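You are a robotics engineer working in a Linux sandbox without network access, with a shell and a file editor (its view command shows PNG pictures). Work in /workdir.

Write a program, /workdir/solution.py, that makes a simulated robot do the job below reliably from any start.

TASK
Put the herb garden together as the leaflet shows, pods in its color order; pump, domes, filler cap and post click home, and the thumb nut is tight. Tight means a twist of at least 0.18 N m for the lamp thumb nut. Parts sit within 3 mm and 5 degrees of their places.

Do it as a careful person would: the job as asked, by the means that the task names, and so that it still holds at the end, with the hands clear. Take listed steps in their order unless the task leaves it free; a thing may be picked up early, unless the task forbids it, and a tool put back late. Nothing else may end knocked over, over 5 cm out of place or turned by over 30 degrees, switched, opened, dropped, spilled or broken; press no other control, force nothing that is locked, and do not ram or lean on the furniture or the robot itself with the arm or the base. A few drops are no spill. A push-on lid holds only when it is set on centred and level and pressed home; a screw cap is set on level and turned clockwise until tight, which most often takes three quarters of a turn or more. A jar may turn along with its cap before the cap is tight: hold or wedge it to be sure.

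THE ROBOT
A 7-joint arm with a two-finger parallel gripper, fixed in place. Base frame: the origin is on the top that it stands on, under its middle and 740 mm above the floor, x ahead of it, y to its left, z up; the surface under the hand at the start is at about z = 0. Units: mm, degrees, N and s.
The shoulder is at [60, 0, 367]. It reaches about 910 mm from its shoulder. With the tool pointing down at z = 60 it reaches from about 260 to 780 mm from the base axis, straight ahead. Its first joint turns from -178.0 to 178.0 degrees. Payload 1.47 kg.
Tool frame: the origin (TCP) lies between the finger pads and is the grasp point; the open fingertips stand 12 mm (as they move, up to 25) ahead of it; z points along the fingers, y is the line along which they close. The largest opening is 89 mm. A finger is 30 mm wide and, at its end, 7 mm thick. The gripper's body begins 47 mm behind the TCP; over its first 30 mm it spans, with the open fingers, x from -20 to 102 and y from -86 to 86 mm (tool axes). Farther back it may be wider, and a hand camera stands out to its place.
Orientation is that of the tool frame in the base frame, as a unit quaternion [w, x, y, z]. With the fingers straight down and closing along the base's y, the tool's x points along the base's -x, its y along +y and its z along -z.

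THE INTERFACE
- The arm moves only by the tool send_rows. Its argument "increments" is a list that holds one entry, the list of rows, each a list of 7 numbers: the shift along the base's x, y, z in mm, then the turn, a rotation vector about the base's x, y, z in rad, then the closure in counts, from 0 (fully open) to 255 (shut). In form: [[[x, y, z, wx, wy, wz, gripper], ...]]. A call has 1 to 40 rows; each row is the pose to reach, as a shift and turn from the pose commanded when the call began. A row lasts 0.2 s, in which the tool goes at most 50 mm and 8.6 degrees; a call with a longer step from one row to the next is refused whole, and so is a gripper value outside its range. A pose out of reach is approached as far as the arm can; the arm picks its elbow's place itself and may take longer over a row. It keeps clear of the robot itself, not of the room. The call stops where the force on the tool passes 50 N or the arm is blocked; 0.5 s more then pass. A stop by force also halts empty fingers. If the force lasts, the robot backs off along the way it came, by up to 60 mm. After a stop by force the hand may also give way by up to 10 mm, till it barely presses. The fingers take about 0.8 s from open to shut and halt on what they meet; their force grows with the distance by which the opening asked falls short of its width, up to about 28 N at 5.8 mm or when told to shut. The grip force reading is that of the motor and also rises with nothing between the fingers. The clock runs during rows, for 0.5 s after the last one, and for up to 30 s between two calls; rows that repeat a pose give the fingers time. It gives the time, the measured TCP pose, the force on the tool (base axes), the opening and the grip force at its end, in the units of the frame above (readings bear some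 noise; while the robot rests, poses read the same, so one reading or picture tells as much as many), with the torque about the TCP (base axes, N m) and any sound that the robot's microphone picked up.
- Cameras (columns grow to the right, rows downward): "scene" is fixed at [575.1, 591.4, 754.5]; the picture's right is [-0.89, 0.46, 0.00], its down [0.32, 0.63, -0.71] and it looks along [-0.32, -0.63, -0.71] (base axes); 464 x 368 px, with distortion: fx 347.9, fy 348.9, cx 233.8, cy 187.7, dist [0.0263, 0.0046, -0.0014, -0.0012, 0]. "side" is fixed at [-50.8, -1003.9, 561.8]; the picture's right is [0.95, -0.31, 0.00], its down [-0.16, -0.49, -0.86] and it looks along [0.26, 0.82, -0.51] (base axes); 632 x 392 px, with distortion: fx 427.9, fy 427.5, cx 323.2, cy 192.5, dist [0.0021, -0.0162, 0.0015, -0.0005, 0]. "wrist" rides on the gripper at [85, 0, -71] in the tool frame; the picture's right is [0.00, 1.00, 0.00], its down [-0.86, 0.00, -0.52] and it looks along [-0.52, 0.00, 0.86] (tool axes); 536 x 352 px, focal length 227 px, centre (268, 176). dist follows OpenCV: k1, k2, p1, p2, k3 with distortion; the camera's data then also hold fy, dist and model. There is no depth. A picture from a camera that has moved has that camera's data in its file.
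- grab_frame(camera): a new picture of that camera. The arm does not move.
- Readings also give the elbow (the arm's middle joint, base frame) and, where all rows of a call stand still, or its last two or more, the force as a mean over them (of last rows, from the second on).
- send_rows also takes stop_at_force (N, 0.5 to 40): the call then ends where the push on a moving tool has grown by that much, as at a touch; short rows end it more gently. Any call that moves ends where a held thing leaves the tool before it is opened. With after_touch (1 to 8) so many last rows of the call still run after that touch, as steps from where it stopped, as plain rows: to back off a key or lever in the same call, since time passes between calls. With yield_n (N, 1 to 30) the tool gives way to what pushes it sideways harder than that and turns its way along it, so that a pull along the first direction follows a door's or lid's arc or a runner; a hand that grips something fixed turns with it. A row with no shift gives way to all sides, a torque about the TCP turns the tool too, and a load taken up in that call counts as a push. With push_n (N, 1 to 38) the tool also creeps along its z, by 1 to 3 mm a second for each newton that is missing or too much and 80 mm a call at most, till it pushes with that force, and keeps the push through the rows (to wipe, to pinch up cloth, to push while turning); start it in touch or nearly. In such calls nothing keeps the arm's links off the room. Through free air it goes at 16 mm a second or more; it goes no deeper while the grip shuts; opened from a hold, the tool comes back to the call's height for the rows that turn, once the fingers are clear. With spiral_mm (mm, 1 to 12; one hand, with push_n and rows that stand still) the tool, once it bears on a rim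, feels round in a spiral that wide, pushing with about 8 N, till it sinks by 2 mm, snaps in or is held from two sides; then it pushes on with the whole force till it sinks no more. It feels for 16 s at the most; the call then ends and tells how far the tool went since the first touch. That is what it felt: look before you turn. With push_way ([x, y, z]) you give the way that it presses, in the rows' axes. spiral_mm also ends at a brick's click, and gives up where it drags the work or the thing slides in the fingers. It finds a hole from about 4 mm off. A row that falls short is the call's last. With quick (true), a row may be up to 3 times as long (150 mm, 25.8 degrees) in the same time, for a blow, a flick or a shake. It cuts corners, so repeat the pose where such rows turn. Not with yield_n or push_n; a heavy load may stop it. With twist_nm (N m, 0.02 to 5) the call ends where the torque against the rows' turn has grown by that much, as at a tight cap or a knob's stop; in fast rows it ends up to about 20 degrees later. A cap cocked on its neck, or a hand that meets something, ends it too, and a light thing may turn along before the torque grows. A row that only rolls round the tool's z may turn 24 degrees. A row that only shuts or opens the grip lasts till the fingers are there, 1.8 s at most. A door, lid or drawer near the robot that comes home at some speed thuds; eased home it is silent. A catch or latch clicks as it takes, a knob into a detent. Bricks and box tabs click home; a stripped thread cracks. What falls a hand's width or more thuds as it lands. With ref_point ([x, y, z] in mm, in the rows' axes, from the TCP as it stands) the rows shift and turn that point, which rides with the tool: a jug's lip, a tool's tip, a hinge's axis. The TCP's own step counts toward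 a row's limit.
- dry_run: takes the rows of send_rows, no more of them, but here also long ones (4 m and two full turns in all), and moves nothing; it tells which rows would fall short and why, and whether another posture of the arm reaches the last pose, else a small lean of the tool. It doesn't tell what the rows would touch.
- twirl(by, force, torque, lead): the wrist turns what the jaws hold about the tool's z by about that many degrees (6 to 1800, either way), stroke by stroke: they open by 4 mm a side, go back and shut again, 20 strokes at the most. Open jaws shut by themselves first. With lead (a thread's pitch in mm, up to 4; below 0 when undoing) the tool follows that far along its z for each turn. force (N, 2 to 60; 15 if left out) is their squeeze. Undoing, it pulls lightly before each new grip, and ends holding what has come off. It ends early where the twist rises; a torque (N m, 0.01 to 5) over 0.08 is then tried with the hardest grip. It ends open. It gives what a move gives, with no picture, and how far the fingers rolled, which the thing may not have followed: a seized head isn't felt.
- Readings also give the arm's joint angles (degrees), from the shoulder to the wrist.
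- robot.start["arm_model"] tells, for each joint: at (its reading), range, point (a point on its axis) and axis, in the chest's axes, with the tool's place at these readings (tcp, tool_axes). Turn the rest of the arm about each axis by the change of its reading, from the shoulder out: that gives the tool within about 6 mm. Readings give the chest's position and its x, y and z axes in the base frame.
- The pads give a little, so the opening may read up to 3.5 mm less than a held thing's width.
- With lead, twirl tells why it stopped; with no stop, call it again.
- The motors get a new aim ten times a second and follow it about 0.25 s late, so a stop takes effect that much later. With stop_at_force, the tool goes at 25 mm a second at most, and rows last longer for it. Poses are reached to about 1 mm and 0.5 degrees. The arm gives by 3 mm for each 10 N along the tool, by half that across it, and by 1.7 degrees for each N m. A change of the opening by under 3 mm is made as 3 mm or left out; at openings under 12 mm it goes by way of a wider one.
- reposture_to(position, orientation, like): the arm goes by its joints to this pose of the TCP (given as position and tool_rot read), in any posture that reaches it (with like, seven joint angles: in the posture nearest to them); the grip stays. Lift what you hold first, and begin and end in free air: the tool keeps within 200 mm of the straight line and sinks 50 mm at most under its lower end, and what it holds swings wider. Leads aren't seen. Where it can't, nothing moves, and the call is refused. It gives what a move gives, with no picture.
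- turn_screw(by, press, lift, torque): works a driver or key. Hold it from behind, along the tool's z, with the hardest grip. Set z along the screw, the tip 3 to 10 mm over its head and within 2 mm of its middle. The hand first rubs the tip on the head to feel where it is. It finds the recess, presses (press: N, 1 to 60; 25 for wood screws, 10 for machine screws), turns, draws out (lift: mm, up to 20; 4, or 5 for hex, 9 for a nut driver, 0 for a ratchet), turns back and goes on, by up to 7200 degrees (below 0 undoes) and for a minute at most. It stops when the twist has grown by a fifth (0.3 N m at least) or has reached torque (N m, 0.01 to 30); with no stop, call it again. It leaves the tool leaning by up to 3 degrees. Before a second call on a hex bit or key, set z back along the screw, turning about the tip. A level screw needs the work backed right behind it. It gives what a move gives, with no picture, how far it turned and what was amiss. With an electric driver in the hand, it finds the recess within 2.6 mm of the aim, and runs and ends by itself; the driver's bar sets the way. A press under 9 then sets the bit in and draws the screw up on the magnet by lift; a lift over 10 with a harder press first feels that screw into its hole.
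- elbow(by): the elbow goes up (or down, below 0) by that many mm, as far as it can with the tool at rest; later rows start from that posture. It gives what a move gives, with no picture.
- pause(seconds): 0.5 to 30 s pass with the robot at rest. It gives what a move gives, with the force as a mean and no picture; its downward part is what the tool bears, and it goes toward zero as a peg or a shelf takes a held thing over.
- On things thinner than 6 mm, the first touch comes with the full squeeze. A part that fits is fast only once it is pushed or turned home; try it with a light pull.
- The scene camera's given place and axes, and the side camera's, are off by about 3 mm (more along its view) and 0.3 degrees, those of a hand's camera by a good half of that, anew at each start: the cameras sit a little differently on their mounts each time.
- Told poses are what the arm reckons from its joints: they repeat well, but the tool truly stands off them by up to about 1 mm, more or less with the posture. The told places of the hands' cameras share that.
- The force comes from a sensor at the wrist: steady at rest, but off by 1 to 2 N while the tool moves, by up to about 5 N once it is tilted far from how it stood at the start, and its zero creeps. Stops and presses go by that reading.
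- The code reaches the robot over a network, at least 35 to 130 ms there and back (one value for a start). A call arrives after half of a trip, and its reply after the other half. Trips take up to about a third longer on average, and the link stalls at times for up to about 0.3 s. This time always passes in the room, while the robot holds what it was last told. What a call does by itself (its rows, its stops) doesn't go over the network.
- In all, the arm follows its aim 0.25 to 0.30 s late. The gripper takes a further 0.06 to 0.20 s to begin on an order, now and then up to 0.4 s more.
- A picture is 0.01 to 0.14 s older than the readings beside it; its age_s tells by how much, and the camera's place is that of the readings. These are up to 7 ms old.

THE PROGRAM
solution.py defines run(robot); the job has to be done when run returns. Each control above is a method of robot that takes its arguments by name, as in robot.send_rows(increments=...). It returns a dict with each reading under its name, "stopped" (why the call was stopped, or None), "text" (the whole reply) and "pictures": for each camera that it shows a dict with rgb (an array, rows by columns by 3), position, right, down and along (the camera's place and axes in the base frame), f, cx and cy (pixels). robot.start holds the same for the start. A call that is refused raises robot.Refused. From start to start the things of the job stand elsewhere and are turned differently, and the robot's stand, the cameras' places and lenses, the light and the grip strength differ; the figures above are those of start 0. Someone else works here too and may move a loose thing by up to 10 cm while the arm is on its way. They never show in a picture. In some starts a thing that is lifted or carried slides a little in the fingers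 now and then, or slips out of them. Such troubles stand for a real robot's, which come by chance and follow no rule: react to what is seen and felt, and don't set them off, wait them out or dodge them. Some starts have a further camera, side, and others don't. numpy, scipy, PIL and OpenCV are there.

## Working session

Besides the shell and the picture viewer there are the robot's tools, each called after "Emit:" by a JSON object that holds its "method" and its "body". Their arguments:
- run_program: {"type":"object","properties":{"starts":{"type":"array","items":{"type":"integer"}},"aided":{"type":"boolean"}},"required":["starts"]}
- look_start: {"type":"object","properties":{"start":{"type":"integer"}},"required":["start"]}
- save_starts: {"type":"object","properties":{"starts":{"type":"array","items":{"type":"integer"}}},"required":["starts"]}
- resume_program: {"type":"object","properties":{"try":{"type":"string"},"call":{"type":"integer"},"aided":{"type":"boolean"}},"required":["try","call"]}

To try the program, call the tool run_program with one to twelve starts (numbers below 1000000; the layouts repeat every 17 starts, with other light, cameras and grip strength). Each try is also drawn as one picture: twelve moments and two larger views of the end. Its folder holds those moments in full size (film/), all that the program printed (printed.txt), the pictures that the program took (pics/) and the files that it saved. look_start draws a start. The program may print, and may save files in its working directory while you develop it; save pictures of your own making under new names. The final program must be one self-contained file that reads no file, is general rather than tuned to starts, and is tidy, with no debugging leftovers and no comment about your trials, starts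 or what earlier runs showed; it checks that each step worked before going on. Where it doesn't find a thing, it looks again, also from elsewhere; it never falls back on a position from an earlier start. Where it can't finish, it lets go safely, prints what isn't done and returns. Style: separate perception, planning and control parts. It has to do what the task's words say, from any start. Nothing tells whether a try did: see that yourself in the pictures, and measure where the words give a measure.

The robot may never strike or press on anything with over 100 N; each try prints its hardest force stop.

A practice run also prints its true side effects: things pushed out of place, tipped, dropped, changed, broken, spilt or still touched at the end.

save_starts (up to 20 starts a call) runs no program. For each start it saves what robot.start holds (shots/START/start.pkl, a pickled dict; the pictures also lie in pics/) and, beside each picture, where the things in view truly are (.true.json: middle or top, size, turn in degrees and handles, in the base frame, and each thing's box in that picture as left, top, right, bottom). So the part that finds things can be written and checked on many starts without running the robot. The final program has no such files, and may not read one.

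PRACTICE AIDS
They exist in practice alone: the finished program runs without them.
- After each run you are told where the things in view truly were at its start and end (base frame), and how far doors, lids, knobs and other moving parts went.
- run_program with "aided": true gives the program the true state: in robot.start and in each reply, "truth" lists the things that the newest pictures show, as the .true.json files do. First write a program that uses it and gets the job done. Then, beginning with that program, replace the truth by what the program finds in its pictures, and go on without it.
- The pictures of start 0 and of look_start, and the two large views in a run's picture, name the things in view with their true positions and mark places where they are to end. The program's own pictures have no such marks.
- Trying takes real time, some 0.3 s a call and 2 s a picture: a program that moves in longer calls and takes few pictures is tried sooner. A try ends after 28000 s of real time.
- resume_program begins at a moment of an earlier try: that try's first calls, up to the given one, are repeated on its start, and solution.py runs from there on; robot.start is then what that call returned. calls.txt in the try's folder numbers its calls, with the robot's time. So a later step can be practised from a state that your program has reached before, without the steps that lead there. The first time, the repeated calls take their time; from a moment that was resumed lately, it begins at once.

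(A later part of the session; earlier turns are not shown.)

```bash
cd /workdir && cat src/a_head.py src/b_geom.py src/b_kit.py
```

```text
"""Assembles the herb garden kit as its leaflet shows.

Parts of this file:
  1. geometry    poses and the shapes of the kit's parts
  2. perception  finding and measuring parts in the hand camera's pictures
  3. planning    arm kinematics, collision checks, choice of grasps and views
  4. control     moves, grips and guarded pushes
  5. job         the leaflet's steps, each with its check

Units are mm and N; angles are in degrees unless a name says otherwise.
A pose is a 4 x 4 matrix in the robot's base frame.
"""
import functools
import heapq
import itertools

import cv2
import numpy as np
from scipy.spatial.transform import Rotation


# =============================================================================
# 1. Geometry
# =============================================================================

UP = np.array([0.0, 0.0, 1.0])


def turn(axis, degrees):
    """Rotation matrix about one of the axes 'x', 'y', 'z'."""
    c, s = np.cos(np.radians(degrees)), np.sin(np.radians(degrees))
    i, j = {"x": (1, 2), "y": (2, 0), "z": (0, 1)}[axis]
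    rot = np.eye(3)
    rot[i, i], rot[i, j], rot[j, i], rot[j, j] = c, -s, s, c
    return rot


def pose(place=(0, 0, 0), rot=None):
    out = np.eye(4)
    out[:3, 3] = place
    if rot is not None:
        out[:3, :3] = rot
    return out


def upright(x, y, z=0.0, yaw=0.0):
    return pose((x, y, z), turn("z", yaw))


def inverse(frame):
    return pose(-frame[:3, :3].T @ frame[:3, 3], frame[:3, :3].T)


def carry(frame, points):
    """Points given in a frame, expressed in that frame's parent."""
    return np.asarray(points, float) @ frame[:3, :3].T + frame[:3, 3]


def shifted(frame, by):
    return pose(frame[:3, 3] + by, frame[:3, :3])


def raised(frame, height):
    return shifted(frame, height * UP)


def nudge(twist):
    """Small motion from three shifts (mm) and a rotation vector (degrees)."""
    return pose(twist[:3], cv2.Rodrigues(np.radians(np.asarray(twist[3:6], float)))[0])


def rotvec(rot):
    return Rotation.from_matrix(rot).as_rotvec()


def yaw_of(frame):
    return float(np.degrees(np.arctan2(frame[1, 0], frame[0, 0])))


def lean_of(frame):
    return float(np.degrees(np.arccos(np.clip(frame[2, 2], -1, 1))))


def wrap(angle, period=360.0):
    return (angle + period / 2) % period - period / 2


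def unit(vectors):
    return vectors / np.maximum(np.linalg.norm(vectors, axis=-1, keepdims=True), 1e-9)


def apart(a, b):
    """Level distance between two poses."""
    return float(np.linalg.norm(a[:2, 3] - b[:2, 3]))


def span(low, high, step):
    """Evenly spaced values from low to high, at most a step apart."""
    return np.linspace(low, high, int(np.ceil((high - low) / step - 1e-9)) + 1)


class Shape:
    """A thing's model: solids that hide and block, and edges that show in pictures."""

    def __init__(self):
        self.boxes = []     # (middle, half sizes, paint)
        self.cones = []     # (x, y, r0, z0, r1, z1, paint), upright frustums
        self.limbs = []     # the cones whose outline counts as an edge
        self.bores = []     # (x, y, radius, z), mouths of holes
        self.points = np.zeros((0, 3))
        self.tangents = np.zeros((0, 3))
        self.paint = None

    def painted(self, paint):
        """Sets the paint of the solids that follow."""
        self.paint = paint
        return self

    def box(self, length, width, z0, z1, x=0.0, y=0.0):
        self.boxes.append((np.array([x, y, (z0 + z1) / 2]), np.array([length, width, z1 - z0]) / 2, self.paint))
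        return self

    def cone(self, r0, z0, r1, z1, x=0.0, y=0.0, limb=0):
        self.cones.append((x, y, r0, z0, r1, z1, self.paint))
        if limb:
            self.limbs.append((x, y, r0, z0, r1, z1, limb))
        return self

    def bore(self, radius, z, x=0.0, y=0.0):
        self.bores.append((x, y, radius, z))
        return self

    def _add_edge(self, points, tangents):
        self.points = np.vstack([self.points, points])
        self.tangents = np.vstack([self.tangents, np.broadcast_to(tangents, points.shape)])
        return self

    def line(self, a, b, count=8):
        a, b = np.array(a, float), np.array(b, float)
        along = 0.08 + 0.84 * (np.arange(count)[:, None] + 0.5) / count
        return self._add_edge(a + along * (b - a), unit(b - a))

    def frame(self, length, width, z, x=0.0, y=0.0, counts=(5, 5)):
        """The four edges of a level rectangle."""
        a, b = length / 2, width / 2
        for s in (-1, 1):
            self.line((x - a, y + s * b, z), (x + a, y + s * b, z), counts[0])
            self.line((x + s * a, y - b, z), (x + s * a, y + b, z), counts[1])
        return self

    def corners(self, length, width, z0, z1, x=0.0, y=0.0, count=4):
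        """The four upright edges of a box."""
        for a, b in itertools.product((-length / 2, length / 2), (-width / 2, width / 2)):
            self.line((x + a, y + b, z0), (x + a, y + b, z1), count)
        return self

    def ring(self, radius, z, x=0.0, y=0.0, count=32):
        angle = 2 * np.pi * (np.arange(count) + 0.5) / count
        c, s, zero = np.cos(angle), np.sin(angle), np.zeros(count)
        return self._add_edge(np.c_[x + radius * c, y + radius * s, zero + z], np.c_[-s, c, zero])

    def outline(self, eye):
        """Edge points and tangents for an eye at the given place in the thing's frame."""
        points, tangents = [self.points], [self.tangents]
        for x, y, r0, z0, r1, z1, count in self.limbs:
            away = max(np.hypot(eye[0] - x, eye[1] - y), 1e-6)
            cosine = (r0 + (r1 - r0) / (z1 - z0) * (eye[2] - z0)) / away
            along = (np.arange(count)[:, None] + 0.5) / count
            for side in (-1, 1) if abs(cosine) < 1 else ():
                angle = np.arctan2(eye[1] - y, eye[0] - x) + side * np.arccos(cosine)
                c, s = np.cos(angle), np.sin(angle)
                a, b = np.array([x + r0 * c, y + r0 * s, z0]), np.array([x + r1 * c, y + r1 * s, z1])
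                points.append(a + along * (b - a))
                tangents.append(np.tile(unit(b - a), (count, 1)))
        return np.vstack(points), np.vstack(tangents)

    def skin(self, step):
        """Points on the solids' surfaces, about a step apart, and the paint of each."""
        patches = []
        for middle, half, paint in self.boxes:
            grid = np.stack(np.meshgrid(*(span(-h, h, step) for h in half)), axis=-1).reshape(-1, 3)
            patches.append((middle + grid[(np.abs(grid) > half - 1e-6).any(axis=1)], paint))
        for x, y, r0, z0, r1, z1, paint in self.cones:
            levels = span(z0, z1, step)
            circles = list(zip(np.interp(levels, (z0, z1), (r0, r1)), levels))
            circles += [(r, z) for rim, z in ((r0, z0), (r1, z1)) for r in span(0, rim, step)[:-1]]
            for radius, z in circles:
                angle = span(0, 2 * np.pi, min(step / max(radius, 1e-6), 0.8))[:-1] if radius else np.zeros(1)
                patches.append((np.c_[x + radius * np.cos(angle), y + radius * np.sin(angle), z + 0 * angle], paint))
        points = np.vstack([patch for patch, _ in patches])
        paints = np.array([paint for patch, paint in patches for _ in patch], object)
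        outside = self.distance(points) > -0.3
        return points[outside], paints[outside]

    def hides(self, points, eye, grow=-0.3):
        """Which of the points (in the thing's frame) this shape hides from the eye."""
        way = eye - points
        way = np.where(np.abs(way) < 1e-9, 1e-9, way)
        hidden = np.zeros(len(points), bool)
        for middle, half, _ in self.boxes:
            a, b = (middle - half - grow - points) / way, (middle + half + grow - points) / way
            first, last = np.minimum(a, b).max(axis=1), np.maximum(a, b).min(axis=1)
            hidden |= np.maximum(first, 0) < np.minimum(last, 1)
        for x, y, r0, z0, r1, z1, _ in self.cones:
            a, b = (z0 - grow - points[:, 2]) / way[:, 2], (z1 + grow - points[:, 2]) / way[:, 2]
            first, last = np.maximum(np.minimum(a, b), 0), np.minimum(np.maximum(a, b), 1)
            slope = (r1 - r0) / (z1 - z0)
            radius, widen = r0 + grow + slope * (points[:, 2] - z0), slope * way[:, 2]
            off = points[:, :2] - (x, y)
            square = (way[:, :2] ** 2).sum(axis=1) - widen ** 2
            linear = (off * way[:, :2]).sum(axis=1) - radius * widen
            rest = (off ** 2).sum(axis=1) - radius ** 2
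            deepest = np.clip(-linear / np.where(np.abs(square) < 1e-9, 1e-9, square), first, last)
            for t in (first, last, deepest):
                hidden |= (first < last) & (square * t * t + 2 * linear * t + rest < 0)
        return hidden

    def distance(self, points):
        """Distance of points (in the thing's frame) from the solids, below 0 inside."""
        beyond = [np.abs(points - middle) - half for middle, half, _ in self.boxes]
        for x, y, r0, z0, r1, z1, _ in self.cones:
            radius = np.interp(points[:, 2], (z0, z1), (r0, r1))
            beyond.append(np.c_[np.hypot(points[:, 0] - x, points[:, 1] - y) - radius,
                                np.abs(points[:, 2] - (z0 + z1) / 2) - (z1 - z0) / 2])
        return np.min([np.linalg.norm(np.maximum(out, 0), axis=1) + np.minimum(out.max(axis=1), 0)
                       for out in beyond], axis=0)

    def bounds(self):
        """Lowest and highest corner of the box round all solids."""
        corners = [middle + s * half for middle, half, _ in self.boxes for s in (-1, 1)]
        for x, y, r0, z0, r1, z1, _ in self.cones:
            r = max(r0, r1)
            corners += [(x - r, y - r, z0), (x + r, y + r, z1)]
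        return np.min(corners, axis=0), np.max(corners, axis=0)


class Kind:
    """A sort of thing: its shape, its symmetry, and where the fingers may take it.

    period  turn about its z after which it looks the same (0 if it is round)
    bands   (heading, width, x, y, lowest, highest): the jaws close to that width across that
            heading, on the line x, y between those heights
    rests   its poses at rest on a level top, the proper one first
    """

    def __init__(self, name, shape, period=360, bands=(), stance=np.eye(4)):
        self.name, self.shape, self.period, self.bands, self.rests = name, shape, period, bands, [stance]
        self.low, self.high = shape.bounds()
        self.middle = (self.low + self.high) / 2
        self.radius = float(np.linalg.norm(self.high - self.low)) / 2

    def skin(self):
        return self.shape.skin(np.clip(self.radius / 8, 5, 14))[0]

    def spins(self):
        """The turns about its z that leave it the same."""
        return [upright(0, 0, 0, yaw) for yaw in np.arange(0, 360, self.period or 15)]


class Thing:
    """A thing of some kind at some pose."""

    def __init__(self, kind, frame):
        self.kind, self.pose = kind, frame

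    @property
    def middle(self):
        return carry(self.pose, self.kind.middle)

    def distance(self, points):
        return self.kind.shape.distance(carry(inverse(self.pose), points))

    def hides(self, points, eye, grow=-0.3):
        back = inverse(self.pose)
        return self.kind.shape.hides(carry(back, points), carry(back, eye), grow)


POD_PLACES = (-108.0, -36.0, 36.0, 108.0)
POD_ROW, FRONT_ROW, SOCKET = 22.0, -35.0, 81.0
POLE = np.array([-110.0, 175.0])
POD_COLOURS = ("green", "purple", "yellow", "red")


def tank_shape():
    shape = Shape().painted("white").box(310, 130, 0, 11).box(32, 32, 0, 86, y=SOCKET).bore(10, 86, y=SOCKET)
    for s in (-1, 1):
        shape.box(310, 3, 0, 88, y=s * 63.5).box(3, 130, 0, 88, x=s * 153.5)
    shape.painted(None)
    for s in (-1, 1):
        shape.box(39, 3, 11, 17.4, y=s * 20 - 5).frame(39, 3, 17.4, y=s * 20 - 5, counts=(4, 0))
        shape.box(3, 23.4, 11, 17.4, s * 28.1, -5).frame(3, 23.4, 17.4, s * 28.1, -5, counts=(0, 3))
    shape.frame(310, 130, 88, counts=(24, 12)).frame(304, 124, 88, counts=(12, 6)).frame(310, 130, 0, counts=(16, 8))
    return shape.frame(32, 32, 86, y=SOCKET).frame(21, 21, 86, y=SOCKET).corners(32, 32, 0, 86, y=SOCKET)


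def deck_shape():
    shape = Shape().painted("grey").box(310, 130, 9, 13).box(60, 12, 13, 35, y=FRONT_ROW)
    shape.painted(None).box(300, 120, 0, 9)
    for x, y, radius in [(x, POD_ROW, 18.7) for x in POD_PLACES] + [(-108, FRONT_ROW, 6.8), (108, FRONT_ROW, 11.1)]:
        shape.bore(radius, 13, x, y).ring(radius, 13, x, y, count=int(radius + 8))
    return shape.frame(310, 130, 13, counts=(24, 12)).frame(59, 11, 35, y=FRONT_ROW, counts=(6, 2))


def lamp_shape():
    shape = Shape().painted("white").box(260, 48, 0, 16, y=-59).box(24, 20, 0, 16, y=-25.5).box(32, 32, 0, 24)
    shape.frame(259, 47, 15.5, y=-59, counts=(16, 6)).frame(259, 47, 0.5, y=-59, counts=(16, 6))
    return shape.bore(7, 24).frame(32, 32, 24).frame(15, 15, 24, counts=(4, 4)).frame(32, 32, 0).corners(32, 32, 0, 24)


def pump_shape():
    shape = Shape().painted("dark").box(52, 36, 0, 29).box(49, 33, 0, 30)
    shape.frame(51.2, 35.4, 29.4, counts=(10, 8)).frame(51.2, 35.4, 0.8, counts=(10, 8)).corners(51, 35, 0, 29)
    return shape.painted("teal").cone(4.3, 30, 4.3, 40, limb=2).ring(4.2, 40, count=12)


def basket_shape():
    shape = Shape().painted("black").cone(14, 0, 18, 42, limb=8).cone(24.5, 42, 24.5, 45).cone(20, 45, 20, 57, limb=3)
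    return shape.ring(14, 0).ring(24.5, 42, count=40).ring(24.5, 45, count=40).ring(19.4, 57.3).ring(16.8, 57.5)


def pod_shape(colour):
    shape = Shape().painted("brown").cone(11, 0, 14, 50, limb=10).ring(10.8, 0)
    return shape.painted(colour).cone(15, 50, 15, 64, limb=4).ring(15, 50).ring(15, 64)


def dome_shape():
    shape = Shape().painted("sky").cone(23.5, 0, 23.5, 22, limb=6).ring(23.5, 0, count=40)
    angles = np.radians(np.linspace(0, 80, 17))
    profile = np.c_[23.5 * np.cos(angles) ** 0.62, 22 + 16 * np.sin(angles) ** 0.62]
    for (r0, z0), (r1, z1) in zip(profile, profile[1:]):
        shape.limbs.append((0, 0, r0, z0, r1, z1, 1))
    return shape.cone(23.5, 22, 21.5, 31).cone(21.5, 31, 12, 37.3)


def cap_shape():
    shape = Shape().painted("blue").cone(10.5, 0, 10.5, 8.6, limb=2).cone(16, 8.6, 16, 21.8, limb=4)
    return shape.cone(16, 21.8, 14.2, 24).ring(10.5, 0, count=20).ring(16, 8.6).ring(16, 21.8).ring(14.2, 24)


def gauge_shape():
    shape = Shape().cone(11, 60, 11, 63).painted("white").cone(6.3, 0, 6.3, 60, limb=12).cone(7.5, 63, 7.5, 88, limb=6)
    shape.ring(6.3, 0, count=16).ring(11, 60, count=24).ring(11, 63, count=24)
    return shape.painted("orange").cone(7.5, 88, 7.5, 98, limb=2).ring(7.5, 98, count=20)


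def nut_shape():
    shape = Shape().painted("grey").cone(15, 0, 15, 18.7, limb=4).cone(15, 18.7, 12.1, 22)
    return shape.ring(15, 0).ring(15, 18.7).ring(12.1, 22)


def post_shape():
    shape = Shape().box(20, 20, 0, 200.5).box(14, 14, 201.5, 224.4)
    shape.painted("sky").box(20, 20, 200.5, 201.5).box(14, 14, 224.4, 225.4).cone(4.2, 225.4, 4.2, 236, limb=2)
    shape.corners(19.4, 19.4, 0, 201.5, count=20).frame(19.4, 19.4, 201.5).frame(19.4, 19.4, 0)
    return shape.corners(13.7, 13.7, 201.5, 225.4).frame(13.7, 13.7, 225.4, counts=(4, 4)).ring(4, 236, count=12)


def holder_shape():
    shape = Shape().box(120, 60, 0, 38, x=30).box(36, 36, 38, 62)
    shape.frame(120, 60, 38, x=30, counts=(12, 8)).frame(120, 60, 0, x=30, counts=(12, 8))
    return shape.corners(120, 60, 0, 38, x=30).frame(36, 36, 62).corners(36, 36, 38, 62, count=3)


def rack_shape():
    shape = Shape().box(232, 48, 0, 30)
    for x in RACK_PLACES:
        shape.ring(13, 30, x, count=20).bore(13, 30, x)
    return shape.frame(232, 48, 30, counts=(16, 5)).frame(232, 48, 0, counts=(16, 5))


def stand_shape():
    """The robot's own plate, foot, column and pole."""
    shape = Shape().box(280, 350, 58, 100, y=45).cone(130, 0, 130, 22).cone(100, 22, 100, 58)
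    return shape.cone(66, 100, 66, 430, x=60).cone(30, 100, 30, 1200, *POLE)


def fingertip(opening):
    """How far the fingertips stand ahead of the TCP."""
    return float(np.sqrt(55 ** 2 - (opening / 2 - 9) ** 2) - 30)


@functools.lru_cache(maxsize=None)
def gripper_kind(opening):
    """The gripper and its camera in the tool's frame, for an opening in whole mm."""
    shape, tip, inner = Shape(), fingertip(opening), opening / 2
    knuckle = max(inner + 42, 62)
    for s in (-1, 1):
        shape.box(30, 7.5, tip - 16, tip, y=s * (inner + 3.75)).box(30, 10, tip - 40, tip - 16, y=s * (inner + 5))
        shape.box(24, 22, tip - 62, tip - 38, y=s * (inner + 13)).box(20, 26, -66, tip - 58, y=s * (inner + 19))
    shape.box(18, 2 * knuckle, -80, -52).box(48, 104, -77, -47, x=3).box(74, 104, -150, -77)
    shape.box(24, 40, -125, -80, x=-46).box(50, 40, -112, -84, x=55)
    return Kind("gripper", shape.box(36, 42, -105, -60, x=94))


def open_fingers_shape():
    """The edges of the fully open fingers that stand out against the background, in the tool's frame."""
    shape = Shape().box(74, 104, -150, -77)
    for s in (-1, 1):
        shape.line((-14, s * 44.2, -22), (-14, s * 44.2, 6)).line((-11, s * 44.45, 11), (9, s * 44.45, 11))
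        shape.line((14, s * 53.65, -26), (14, s * 53.65, -8)).line((14, s * 47.3, 12), (14, s * 51, 12), 5)
    return shape


RACK_PLACES = (-88.5, -29.5, 29.5, 88.5)
RACK_FLOOR, HOLDER_FLOOR, GAUGE_FROM_POST = 5.0, 8.0, 65.0
LEAFLET_SIZE = (422.0, 302.0)

TANK = Kind("tank", tank_shape())
DECK = Kind("deck", deck_shape(), bands=[(heading, 12, 0, FRONT_ROW, 16, 35) for heading in (0, 180)])
LAMP = Kind("lamp", lamp_shape(), bands=[(heading, 32, 0, 0, 4, 24) for heading in (90, 270)])
PUMP = Kind("pump", pump_shape(), 180, [(0, 36, 0, 0, 15, 30), (90, 52, 0, 0, 12, 30)])
BASKET = Kind("basket", basket_shape(), 0, [(0, 40, 0, 0, 46.5, 57)])
PODS = {colour: Kind(colour + " pod", pod_shape(colour), 0, [(0, 30, 0, 0, 54.5, 64)]) for colour in POD_COLOURS}
DOME = Kind("dome", dome_shape(), 0, [(0, 47, 0, 0, 6, 24)])
GAUGE = Kind("gauge", gauge_shape(), 0, [(0, 15, 0, 0, 74, 98)], stance=upright(0, 0, HOLDER_FLOOR))
CAP = Kind("filler cap", cap_shape(), 0, [(0, 32, 0, 0, 10.5, 22)])
POST = Kind("post", post_shape(), 90, [(0, 20, 0, 0, 178, 201)], stance=upright(0, 0, HOLDER_FLOOR))
NUT = Kind("thumb nut", nut_shape(), 0, [(0, 30, 0, 0, 4, 18)])
HOLDER = Kind("holder", holder_shape())
RACK = Kind("rack", rack_shape(), 180)
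RACK_HOLE = Kind("hole", Shape().painted("hole").cone(13, 29.5, 13, 30).ring(13, 30), 0)
LEAFLET = Kind("leaflet", Shape().painted("print").box(*LEAFLET_SIZE, -3, 0).frame(*LEAFLET_SIZE, 0, counts=(30, 24)),
               stance=pose((0, 0, 134.5), turn("x", 60)))
LEAFLET_PROP = Kind("leaflet's prop", Shape().box(LEAFLET_SIZE[0], 45, 0, 266, y=97).box(LEAFLET_SIZE[0], 75, 0, 130, y=38))
WALL = Kind("wall", Shape().box(4000, 200, -100, 1500, y=100))
OPEN_FINGERS = Kind("fingers", open_fingers_shape())
STAND = Kind("stand", stand_shape())
TABLE = Kind("table", Shape().box(4000, 4000, -100, 0))

# How many there are of each kind.
KIT = {LEAFLET: 1, TANK: 1, DECK: 1, LAMP: 1, PUMP: 1, BASKET: 4, **{pod: 1 for pod in PODS.values()},
       DOME: 4, CAP: 1, NUT: 1, GAUGE: 1, POST: 1, RACK: 1, HOLDER: 1}
LARGE, SMALL = (LEAFLET, TANK, DECK, LAMP), (PUMP, BASKET, *PODS.values(), DOME, CAP, NUT)

# Where the leaflet's fifth panel draws the pods' caps, on the sheet.
LEAFLET_PODS = np.array([(-169.0, 5.0, 0), (-155.3, 0.3, 0), (-141.6, -4.4, 0), (-127.9, -9.1, 0)])
```

```bash
cd /workdir && cat src/c_perc.py
```

```text
# =============================================================================
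# 2. Perception
# =============================================================================

# Each paint's range of hue (None: neutral), saturation and brightness.
PAINTS = {
    "white": (None, (-1, 0.17), (0.36, 2)),
    "grey": (None, (-1, 0.19), (0.11, 0.58)),
    "dark": (None, (-1, 0.24), (0.05, 0.42)),
    "black": (None, (-1, 0.42), (-1, 0.21)),
    "metal": (None, (-1, 0.28), (0.15, 2)),
    "brown": (None, (-1, 2), (-1, 0.27)),
    "hole": (None, (-1, 2), (-1, 0.3)),
    "wood": ((24, 43), (0.3, 0.78), (0.1, 2)),
    "sky": ((160, 228), (0.05, 0.42), (0.36, 2)),
    "blue": ((205, 240), (0.45, 2), (0.12, 2)),
    "teal": ((155, 196), (0.3, 2), (0.12, 2)),
    "green": ((95, 148), (0.33, 2), (0.15, 2)),
    "purple": ((252, 310), (0.27, 2), (0.15, 2)),
    "yellow": ((43, 66), (0.58, 2), (0.25, 2)),
    "red": ((-14, 14), (0.42, 2), (0.2, 2)),
    "orange": ((14, 31), (0.63, 2), (0.25, 2)),
}
WOOD_TINT = np.array([1.29, 1.0, 0.64])


def within(values, low, high, softness):
    """1 well inside a range, 0 well outside of it."""
    return np.clip(np.minimum(values - low, high - values) / (2 * softness) + 0.5, 0, 1)


def paint_map(rgb, paint):
    """How well each pixel of a picture (values 0 to 1) fits a paint."""
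    if paint == "print":    # white with fine lines all over it
        paper = paint_map(rgb, "white")
        lines = cv2.morphologyEx(rgb[..., 1], cv2.MORPH_BLACKHAT, np.ones((5, 5), np.uint8)) > 0.06
        inked = cv2.GaussianBlur(np.float32(lines) * cv2.dilate(paper, np.ones((5, 5), np.uint8)), (0, 0), 14)
        return np.minimum(inked / 0.05, 1) * np.minimum(2 * cv2.GaussianBlur(paper, (0, 0), 4), 1)
    hue, saturation, value = cv2.split(cv2.cvtColor(rgb, cv2.COLOR_RGB2HSV))
    saturation = saturation * value / (value + 0.03)
    hues, saturations, values = PAINTS[paint]
    if hues is None:    # shade is bluish, so a cool tint counts for less
        fit, saturation = 1.0, saturation * (1 - 0.55 * within(hue, 150, 260, 15))
    else:
        half = (hues[1] - hues[0]) / 2
        fit = within(wrap(hue - hues[0] - half), -half, half, 3)
    return fit * within(saturation, *saturations, 0.04) * within(value, *values, 0.04)


class Mount:
    """What is learnt about the hand camera: how it sits against what it is told to, and its colour balance."""

    def __init__(self):
        self.error = np.zeros(6)
        self.balance = np.ones(3, np.float32)

    def balance_on_wood(self, pictures):
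        """Takes the colour cast out, by the wooden top that fills much of the pictures."""
        pixels = np.vstack([np.asarray(picture["rgb"], np.float32)[::4, ::4].reshape(-1, 3) for picture in pictures])
        hue, saturation, value = cv2.cvtColor(pixels[None], cv2.COLOR_RGB2HSV)[0].T
        wood = pixels[(hue > 15) & (hue < 50) & (saturation > 0.35) & (value > 50)]
        if len(wood) > 500:
            self.balance = np.clip(WOOD_TINT / np.median(wood / wood[:, 1:2], axis=0), 0.8, 1.25).astype(np.float32)


class View:
    """One picture of the hand camera, with the gripper as it stood."""

    def __init__(self, picture, tool, opening, mount):
        axes = np.c_[picture["right"], picture["down"], picture["along"]]
        self.told = pose(picture["position"], Rotation.from_matrix(axes).as_matrix())
        self.focal, self.centre = picture["f"], np.array([picture["cx"], picture["cy"]]) - 0.5
        self.rgb = np.minimum(np.asarray(picture["rgb"], np.float32) / 255 * mount.balance, 1)
        self.lab = cv2.GaussianBlur(cv2.cvtColor(self.rgb, cv2.COLOR_RGB2Lab), (0, 0), 0.6)
        self.size = np.array(self.rgb.shape[1::-1])
        self.tool, self.mount = tool, mount
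        self.open = self._open_pixels(opening)
        self.maps = {}

    @property
    def camera(self):
        return self.told @ nudge(self.mount.error)

    @property
    def eye(self):
        return self.camera[:3, 3]

    def _open_pixels(self, opening):
        """Mask of the pixels that the gripper doesn't cover."""
        width, height = self.size
        columns, rows = np.meshgrid(np.arange(0, width, 2) + 0.5, np.arange(0, height, 2) + 0.5)
        rays = np.c_[(np.c_[columns.ravel(), rows.ravel()] - self.centre) / self.focal, np.ones(rows.size)]
        camera = inverse(self.tool) @ self.camera
        covered = gripper_kind(round(opening)).shape.hides(carry(camera, 400 * rays), carry(camera, 25 * rays), 1.0)
        mask = cv2.resize((~covered).reshape(rows.shape).astype(np.uint8), (width, height), None, 0, 0, 0)
        mask[:2] = mask[-16:] = mask[:, :2] = mask[:, -2:] = 0
        return mask.astype(bool)

    def project(self, points):
        camera = self.camera
        local = (np.asarray(points) - camera[:3, 3]) @ camera[:3, :3]
        return self.focal * local[..., :2] / np.maximum(local[..., 2:], 1e-3) + self.centre

    def index(self, points):
        """Row and column of the pixels that show the points; those outside fall on the masked border."""
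        pixels = np.clip(self.project(points) + 0.5, 0, self.size - 1).astype(np.int32)
        return pixels[..., 1], pixels[..., 0]

    def shows(self, points):
        return self.open[self.index(points)]

    def fit_of(self, paints):
        """How well each pixel fits any of the paints; 0 where the gripper is."""
        if paints not in self.maps:
            self.maps[paints] = np.max([paint_map(self.rgb, paint) for paint in paints], axis=0) * self.open
        return self.maps[paints]

    def sample(self, image, pixels):
        pixels = pixels.astype(np.float32)
        return cv2.remap(image, pixels[..., 0], pixels[..., 1], cv2.INTER_CUBIC, borderMode=cv2.BORDER_REPLICATE)


# ---- Measuring a pose by edges ----------------------------------------------

def hidden_by(things, target, points, eye):
    """Which of the points on a target some of the things hide from the eye."""
    hidden = np.zeros(len(points), bool)
    way = target.middle - eye
    for thing in things:
        nearest = eye + np.clip((thing.middle - eye) @ way / (way @ way), 0, 1) * way
        if np.linalg.norm(thing.middle - nearest) < thing.kind.radius + target.kind.radius:
            hidden |= thing.hides(points, eye, -0.3 if thing is target else 0.3)
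    return hidden


class Edges:
    """A thing's edge points as one view should show them, and the picture's edges near each."""

    def __init__(self, view, thing, others, on_gripper=False):
        camera = view.camera
        eye = camera[:3, 3]
        points, tangents = thing.kind.shape.outline(carry(inverse(thing.pose), eye))
        points, tangents = carry(thing.pose, points), tangents @ thing.pose[:3, :3].T
        depth = (points - eye) @ camera[:3, 2]
        along = view.project(points + tangents) - view.project(points)
        keep = (depth > 30) & (np.linalg.norm(along, axis=1) * depth > 0.25 * view.focal)
        keep &= view.shows(points) | on_gripper
        keep[keep] = ~hidden_by([thing, *(other for other in others if other is not thing)], thing, points[keep], eye)
        self.view, self.points, self.tangents = view, points[keep], tangents[keep]
        self.pixels, self.along = view.project(self.points), unit(along[keep])
        self.normals = np.c_[-self.along[:, 1], self.along[:, 0]]
        local = np.c_[view.focal * self.normals, -(self.normals * (self.pixels - view.centre)).sum(axis=1)]
        self.slopes = (local / depth[keep, None]) @ camera[:3, :3].T

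    def gains(self, frame):
        """Pixels that each point moves across its edge for each mm and degree along and about a frame's axes."""
        moments = np.cross(self.points - frame[:3, 3], self.slopes)
        return np.c_[self.slopes @ frame[:3, :3], np.radians(moments @ frame[:3, :3])]

    def marks(self, reach):
        """Offsets (pixels) and strengths (0 to 1) of the picture's edges across each point."""
        steps = np.arange(-reach - 1, reach + 1.1, 0.5)
        if not len(self.points):
            return np.zeros((2, 0, len(steps) - 4))
        line = self.pixels[:, None] + steps[:, None] * self.normals[:, None]
        left, middle, right = (self.view.sample(self.view.lab, line + s * self.along[:, None]) for s in (-1, 0, 1))
        mean = (left + middle + right) / 3
        across = np.linalg.norm(mean[:, 2:] - mean[:, :-2], axis=2)
        along = np.linalg.norm(right - left, axis=2)[:, 2:-2] / 2
        before, here, after = across[:, :-2], across[:, 1:-1] + 1e-6, across[:, 2:]
        offsets = steps[2:-2] + 0.25 * np.clip((after - before) / np.maximum(2 * here - before - after, 1e-6), -1, 1)
        strongest = cv2.dilate(here, np.ones((1, 11), np.uint8))
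        strength = here ** 2 / (here ** 2 + 2.0 ** 2) * np.clip(1 - (along / here) ** 2, 0, 1)
        strength *= np.minimum(2.5 * here / strongest, 1) ** 2
        return offsets, strength * ((here >= after) & (here > before))


def nearest_marks(edges, width):
    """Offset and weight of the picture's edge that each point belongs to."""
    offsets, strengths = (np.vstack(part) for part in zip(*(e.marks(3) for e in edges)))
    weights = strengths * np.exp(-0.5 * (offsets / width) ** 2)
    best = np.arange(len(weights)), weights.argmax(axis=1)
    return offsets[best], weights[best]


def best_shift(edges, frame, doubt):
    """Tries a grid of motions within the doubt; gives the one that lies best on edges and the grid's steps."""
    gains = np.vstack([e.gains(frame) for e in edges])
    gain = np.sqrt((gains ** 2).mean(axis=0)) * 1.5
    counts = np.minimum(np.floor(gain * doubt / 0.8), 8).astype(int)
    counts[np.argsort(gain * doubt)[:3]] = 0
    steps = doubt / np.maximum(counts, 1)
    grid = np.array(list(itertools.product(*(np.arange(-n, n + 1) for n in counts)))) * steps
    moves = grid @ gains.T
    reach = int(min(np.abs(moves).max() + 2, 40))
    width = max(0.7, 0.5 * (gain * steps * (counts > 0)).max())
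    strengths = np.vstack([e.marks(reach)[1] for e in edges])
    spread = np.zeros_like(strengths)
    for shift in range(-int(5 * width), int(5 * width) + 1):
        spread = np.maximum(spread, np.roll(strengths, shift, axis=1) * np.exp(-0.5 * (shift / 2 / width) ** 2))
    columns = np.clip(np.round(2 * (moves + reach)), 0, spread.shape[1] - 1).astype(int)
    scores = spread[np.arange(len(gains)), columns].mean(axis=1)
    scores -= 0.02 * ((grid / np.maximum(doubt, 1e-9)) ** 2).sum(axis=1)
    return grid[scores.argmax()], np.where(counts > 0, steps, doubt), width


class Fit:
    """How a model lies on the pictures: the share of its edge points that met an edge, their number, and
    how far (mm) the frame's origin may be off."""

    def __init__(self, support=0.0, count=0, spread=np.inf):
        self.support, self.count, self.spread = support, count, spread


def align(things, views, others, frame, doubt):
    """Moves a rigid group of things onto the pictures' edges.

    doubt tells how far (mm, degrees) the group may be off along and about the frame's axes.
    """
    doubt, moved = np.array(doubt, float), np.zeros(6)
    starts = [thing.pose for thing in things]

    def edges_after(motion):
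        for thing, start in zip(things, starts):
            thing.pose = frame @ nudge(motion) @ inverse(frame) @ start
        return [Edges(view, thing, [*things, *others]) for view in views for thing in things]

    left, width = doubt, np.inf
    for _ in range(3):
        edges = edges_after(moved)
        if sum(len(e.points) for e in edges) < 8:
            return Fit()
        if width > 0.7:
            shift, left, width = best_shift(edges, frame @ pose(moved[:3]), left)
            moved = moved + shift
    stiffness = np.diag((0.6 / np.maximum(doubt, 1e-4)) ** 2)
    for width in (1.2, 0.8, 0.6):
        edges = edges_after(moved)
        if sum(len(e.points) for e in edges) < 8:
            return Fit()
        gains = np.vstack([e.gains(frame @ pose(moved[:3])) for e in edges])
        offsets, weights = nearest_marks(edges, width)
        normal = gains.T @ (gains * weights[:, None]) + stiffness
        moved = moved + np.linalg.solve(normal, gains.T @ (weights * offsets) - stiffness @ moved)
    edges_after(moved)
    return Fit(weights.mean(), len(weights), 0.5 * np.sqrt(np.linalg.eigvalsh(np.linalg.inv(normal)[:3, :3]).max()))


def likeness_of(thing, view):
    """A kind that has just those edges of a thing that a view shows, exactly where it shows them, in the tool's frame."""
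    edges, shape = Edges(view, thing, []), Shape().box(0, 0, 0, 0)
    offsets, weights = nearest_marks([edges], 1.0)
    points = edges.points + edges.slopes * (offsets / (edges.slopes ** 2).sum(axis=1))[:, None]
    shape.points = carry(inverse(view.tool), points[weights > 0.25])
    shape.tangents = edges.tangents[weights > 0.25] @ view.tool[:3, :3]
    return Kind(thing.kind.name, shape)


def level_frame(thing):
    return pose(thing.middle)


def level_doubt(thing, shift, degrees):
    """Doubt about a thing that rests on something level; a standing round one has no turn to find."""
    spins = thing.kind.period == 0 and abs(thing.pose[2, 2]) > 0.9
    return shift, shift, 0, 0, 0, 0 if spins else degrees


def calibrate(mount, things, views, others):
    """Finds the camera's mounting error from the open fingers and from things that many views show."""
    prior = np.r_[0.2 / np.array([2, 2, 2.5, 0.25, 0.25, 0.25]), np.full(3 * len(things), 0.02)]
    for width, finger_width in ((2.5, 0), (1.5, 0), (1.0, 0), (0.7, 0), (0.7, 2), (0.6, 1.2), (0.6, 0.8), (0.6, 0.6)):
        sights = [(Edges(view, thing, others), width, number) for number, thing in enumerate(things) for view in views]
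        if finger_width:
            sights += [(Edges(view, Thing(OPEN_FINGERS, view.tool), [], True), finger_width, None) for view in views[::2]]
        normal, pull = np.diag(prior ** 2), -prior ** 2 * np.r_[mount.error, np.zeros(3 * len(things))]
        for edges, reach, number in sights:
            gains = np.zeros((len(edges.points), len(prior)))
            gains[:, :6] = -edges.gains(edges.view.camera)
            if number is not None:
                gains[:, 6 + 3 * number:9 + 3 * number] = edges.gains(level_frame(things[number]))[:, (0, 1, 5)]
            offsets, weights = nearest_marks([edges], reach)
            normal, pull = normal + gains.T @ (gains * weights[:, None]), pull + gains.T @ (weights * offsets)
        step = np.linalg.solve(normal, pull)
        mount.error = mount.error + step[:6]
        for thing, (x, y, yaw) in zip(things, step[6:].reshape(-1, 3)):
            frame = level_frame(thing)
            thing.pose = frame @ upright(x, y, 0, yaw) @ inverse(frame) @ thing.pose


# ---- Finding things by their paint ------------------------------------------

def painted_part(kind):
    """The kind with its painted solids only."""
    shape = Shape()
    shape.boxes = [box for box in kind.shape.boxes if box[-1]]
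    shape.cones = [cone for cone in kind.shape.cones if cone[-1]]
    return Kind(kind.name, shape)


class Template:
    """A kind at rest, with its middle over the origin: spots that show its paints, and spots round it that don't."""

    def __init__(self, kind, rest):
        painted, rng = painted_part(kind), np.random.default_rng(0)
        middle = carry(rest, painted.middle)
        self.kind, self.rest = kind, shifted(rest, (-middle[0], -middle[1], 0))
        self.middle, self.radius = np.array([0, 0, middle[2]]), painted.radius
        self.period = kind.period if abs(rest[2, 2]) > 0.99 else 360
        thing = Thing(painted, self.rest)
        points, paints = painted.shape.skin(np.clip(self.radius / 16, 2.5, 9))
        keep = np.ones(len(points), bool)
        for x, y, radius, _ in kind.shape.bores:
            keep &= np.hypot(points[:, 0] - x, points[:, 1] - y) > radius + 2
        points, paints = carry(self.rest, points[keep]), paints[keep]
        nudges = 1.2 * np.array([(1, 0, 0), (-1, 0, 0), (0, 1, 0), (0, -1, 0)])
        on_top = ~thing.hides(points, 1e5 * UP) & np.all([self._over(thing, points + n) for n in nudges], axis=0)

        def some(spots, count):
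            return spots[rng.permutation(len(spots))[:count]]

        tops = [paint for paint in sorted(set(paints[on_top])) if (paints[on_top] == paint).sum() > 1]
        self.paints = tuple(sorted(set(paints)))
        self.groups = [((paint,), some(points[on_top & (paints == paint)], 30), 0.55 / len(tops)) for paint in tops]
        self.groups.append((self.paints, some(self.middle + 0.9 * (points - self.middle), 40), 0.45))
        margin = max(9, self.radius / 8)
        around = points[rng.integers(len(points), size=3000)] + rng.uniform(-margin, margin, (3000, 3)) * (1, 1, 0)
        around = around[(thing.distance(around) > 0.4 * margin) & ~self._over(thing, around)]
        slants = [turn("z", heading) @ (250, 0, 500) for heading in range(0, 360, 45)]
        backed = np.sum([thing.hides(around - slant, around + slant) for slant in slants], axis=0)
        around = around[backed <= np.median(backed)]
        self.groups.append((tuple(tops), some(around, 50), -0.6))
        if kind.shape.bores:
            mouths = carry(self.rest, [(x, y, z) for x, y, _, z in kind.shape.bores])
            rims = [(x, y, z) + (radius + 3) * turn("z", heading)[:, 0]
                    for x, y, radius, z in kind.shape.bores for heading in range(0, 360, 60)]
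            self.groups += [(tuple(tops), mouths, -0.25), (tuple(tops), carry(self.rest, rims), 0.25)]
        self.width = float(np.ptp(points[:, :2], axis=0).min())

    @staticmethod
    def _over(thing, points):
        """Which points lie over or under the thing."""
        return thing.hides(points * (1, 1, 0) - 5 * UP, 1e5 * UP, 0.0)

    def pose_at(self, place, yaw):
        return pose(place, turn("z", yaw)) @ self.rest

    def sights(self, places, views, others):
        """For each view: the places at which it may show the thing, and how much it counts there."""
        result, middles = [], places + self.middle
        for view in views:
            eye = view.eye
            if self.radius > 60:
                near = unit(middles - eye) @ view.camera[:3, 2] > 0.5
            else:
                near = view.shows(middles)
                for thing in others:
                    near[near] = ~thing.hides(middles[near], eye)
            if near.any():
                result.append((view, near, (300 / np.linalg.norm(middles[near] - eye, axis=1)) ** 3))
        return result

    def match(self, places, yaw, sights, groups=None):
        """How well the views' colours fit the thing at each of the places; about 0.8 for a true one."""
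        score = np.zeros(len(places))
        for paints, spots, share in groups or self.groups:
            fitting, shown = np.full(len(places), 0.005 if share < 0 else 0.0), np.full(len(places), 0.01)
            for view, near, weight in sights:
                index = view.index(places[near, None] + spots @ turn("z", yaw).T)
                fitting[near] += weight * view.fit_of(paints)[index].mean(axis=1)
                shown[near] += weight * view.open[index].mean(axis=1)
            score += share * fitting / shown
        return score

    def proposals(self, views, others, places, step, count):
        """The best matches among a grid of places, as (match, pose)."""
        core = self.middle + 0.2 * self.width * np.array([(1, 0, 0), (-1, 0, 0), (0, 1, 0), (0, -1, 0), (0, 0, 0)])
        places = places[self.match(places, 0, self.sights(places, views, []), [(self.paints, core, 1.0)]) > 0.25]
        sights = self.sights(places, views, others)
        turn_step = float(np.clip(np.degrees(1.6 * step / self.radius), 6, 20))
        yaws = np.arange(0, self.period or 1, turn_step)
        matches = np.array([self.match(places, yaw, sights) for yaw in yaws])
        found = []
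        while matches.size and len(found) < count and matches.max() > 0.2:
            row, column = np.unravel_index(matches.argmax(), matches.shape)
            found.append(self._sharpen(places[column], yaws[row], step, turn_step, views, others))
            close = np.linalg.norm(places - places[column], axis=1) < 0.6 * self.width
            matches[np.ix_(np.abs(wrap(yaws - yaws[row], self.period or 360)) < 40, close)] = 0
        return found

    def _sharpen(self, place, yaw, step, turn_step, views, others):
        shifts = np.linspace(-step, step, 5)
        places = place + np.array([(x, y, 0) for x in shifts for y in shifts])
        sights = self.sights(places, views, others)
        yaws = yaw + np.linspace(-turn_step, turn_step, 5) if self.period else [0.0]
        matches = np.array([self.match(places, one, sights) for one in yaws])
        row, column = np.unravel_index(matches.argmax(), matches.shape)
        return matches.max(), self.pose_at(places[column], yaws[row])


@functools.lru_cache(maxsize=None)
def template_of(kind, rest=0):
    return Template(kind, kind.rests[rest])


class Sighting:
    """A thing that the pictures may show, and how good the evidence is."""

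    def __init__(self, thing, match, fit):
        self.thing, self.match, self.fit = thing, match, fit
        self.score = match + fit.support


def grid_of(centre, radius, step):
    """Level grid of places round a centre."""
    line = span(-radius, radius, step)
    grid = np.stack(np.meshgrid(line, line, [0.0]), axis=-1).reshape(-1, 3)
    return centre + grid[np.hypot(grid[:, 0], grid[:, 1]) <= radius]


def views_of(thing, views):
    return [view for view in views if view.shows(carry(thing.pose, thing.kind.skin[::7])).any()]


def search(template, views, others, centre, radius, count=3, allowed=None):
    """Sightings of a kind at rest within a radius of a centre, best first."""
    step = float(np.clip(template.width / 8, 3.5, 16))
    places = grid_of(np.asarray(centre, float), radius, step)
    if allowed is not None:
        places = places[allowed(places)]
    sightings = []
    for match, frame in template.proposals(views, others, places, step, count):
        thing = Thing(template.kind, frame)
        doubt = level_doubt(thing, max(1.5 * step, template.radius / 5), 8)
        sightings.append(Sighting(thing, match, align([thing], views_of(thing, views), others, level_frame(thing), doubt)))
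    return sorted(sightings, key=lambda sighting: -sighting.score)
```

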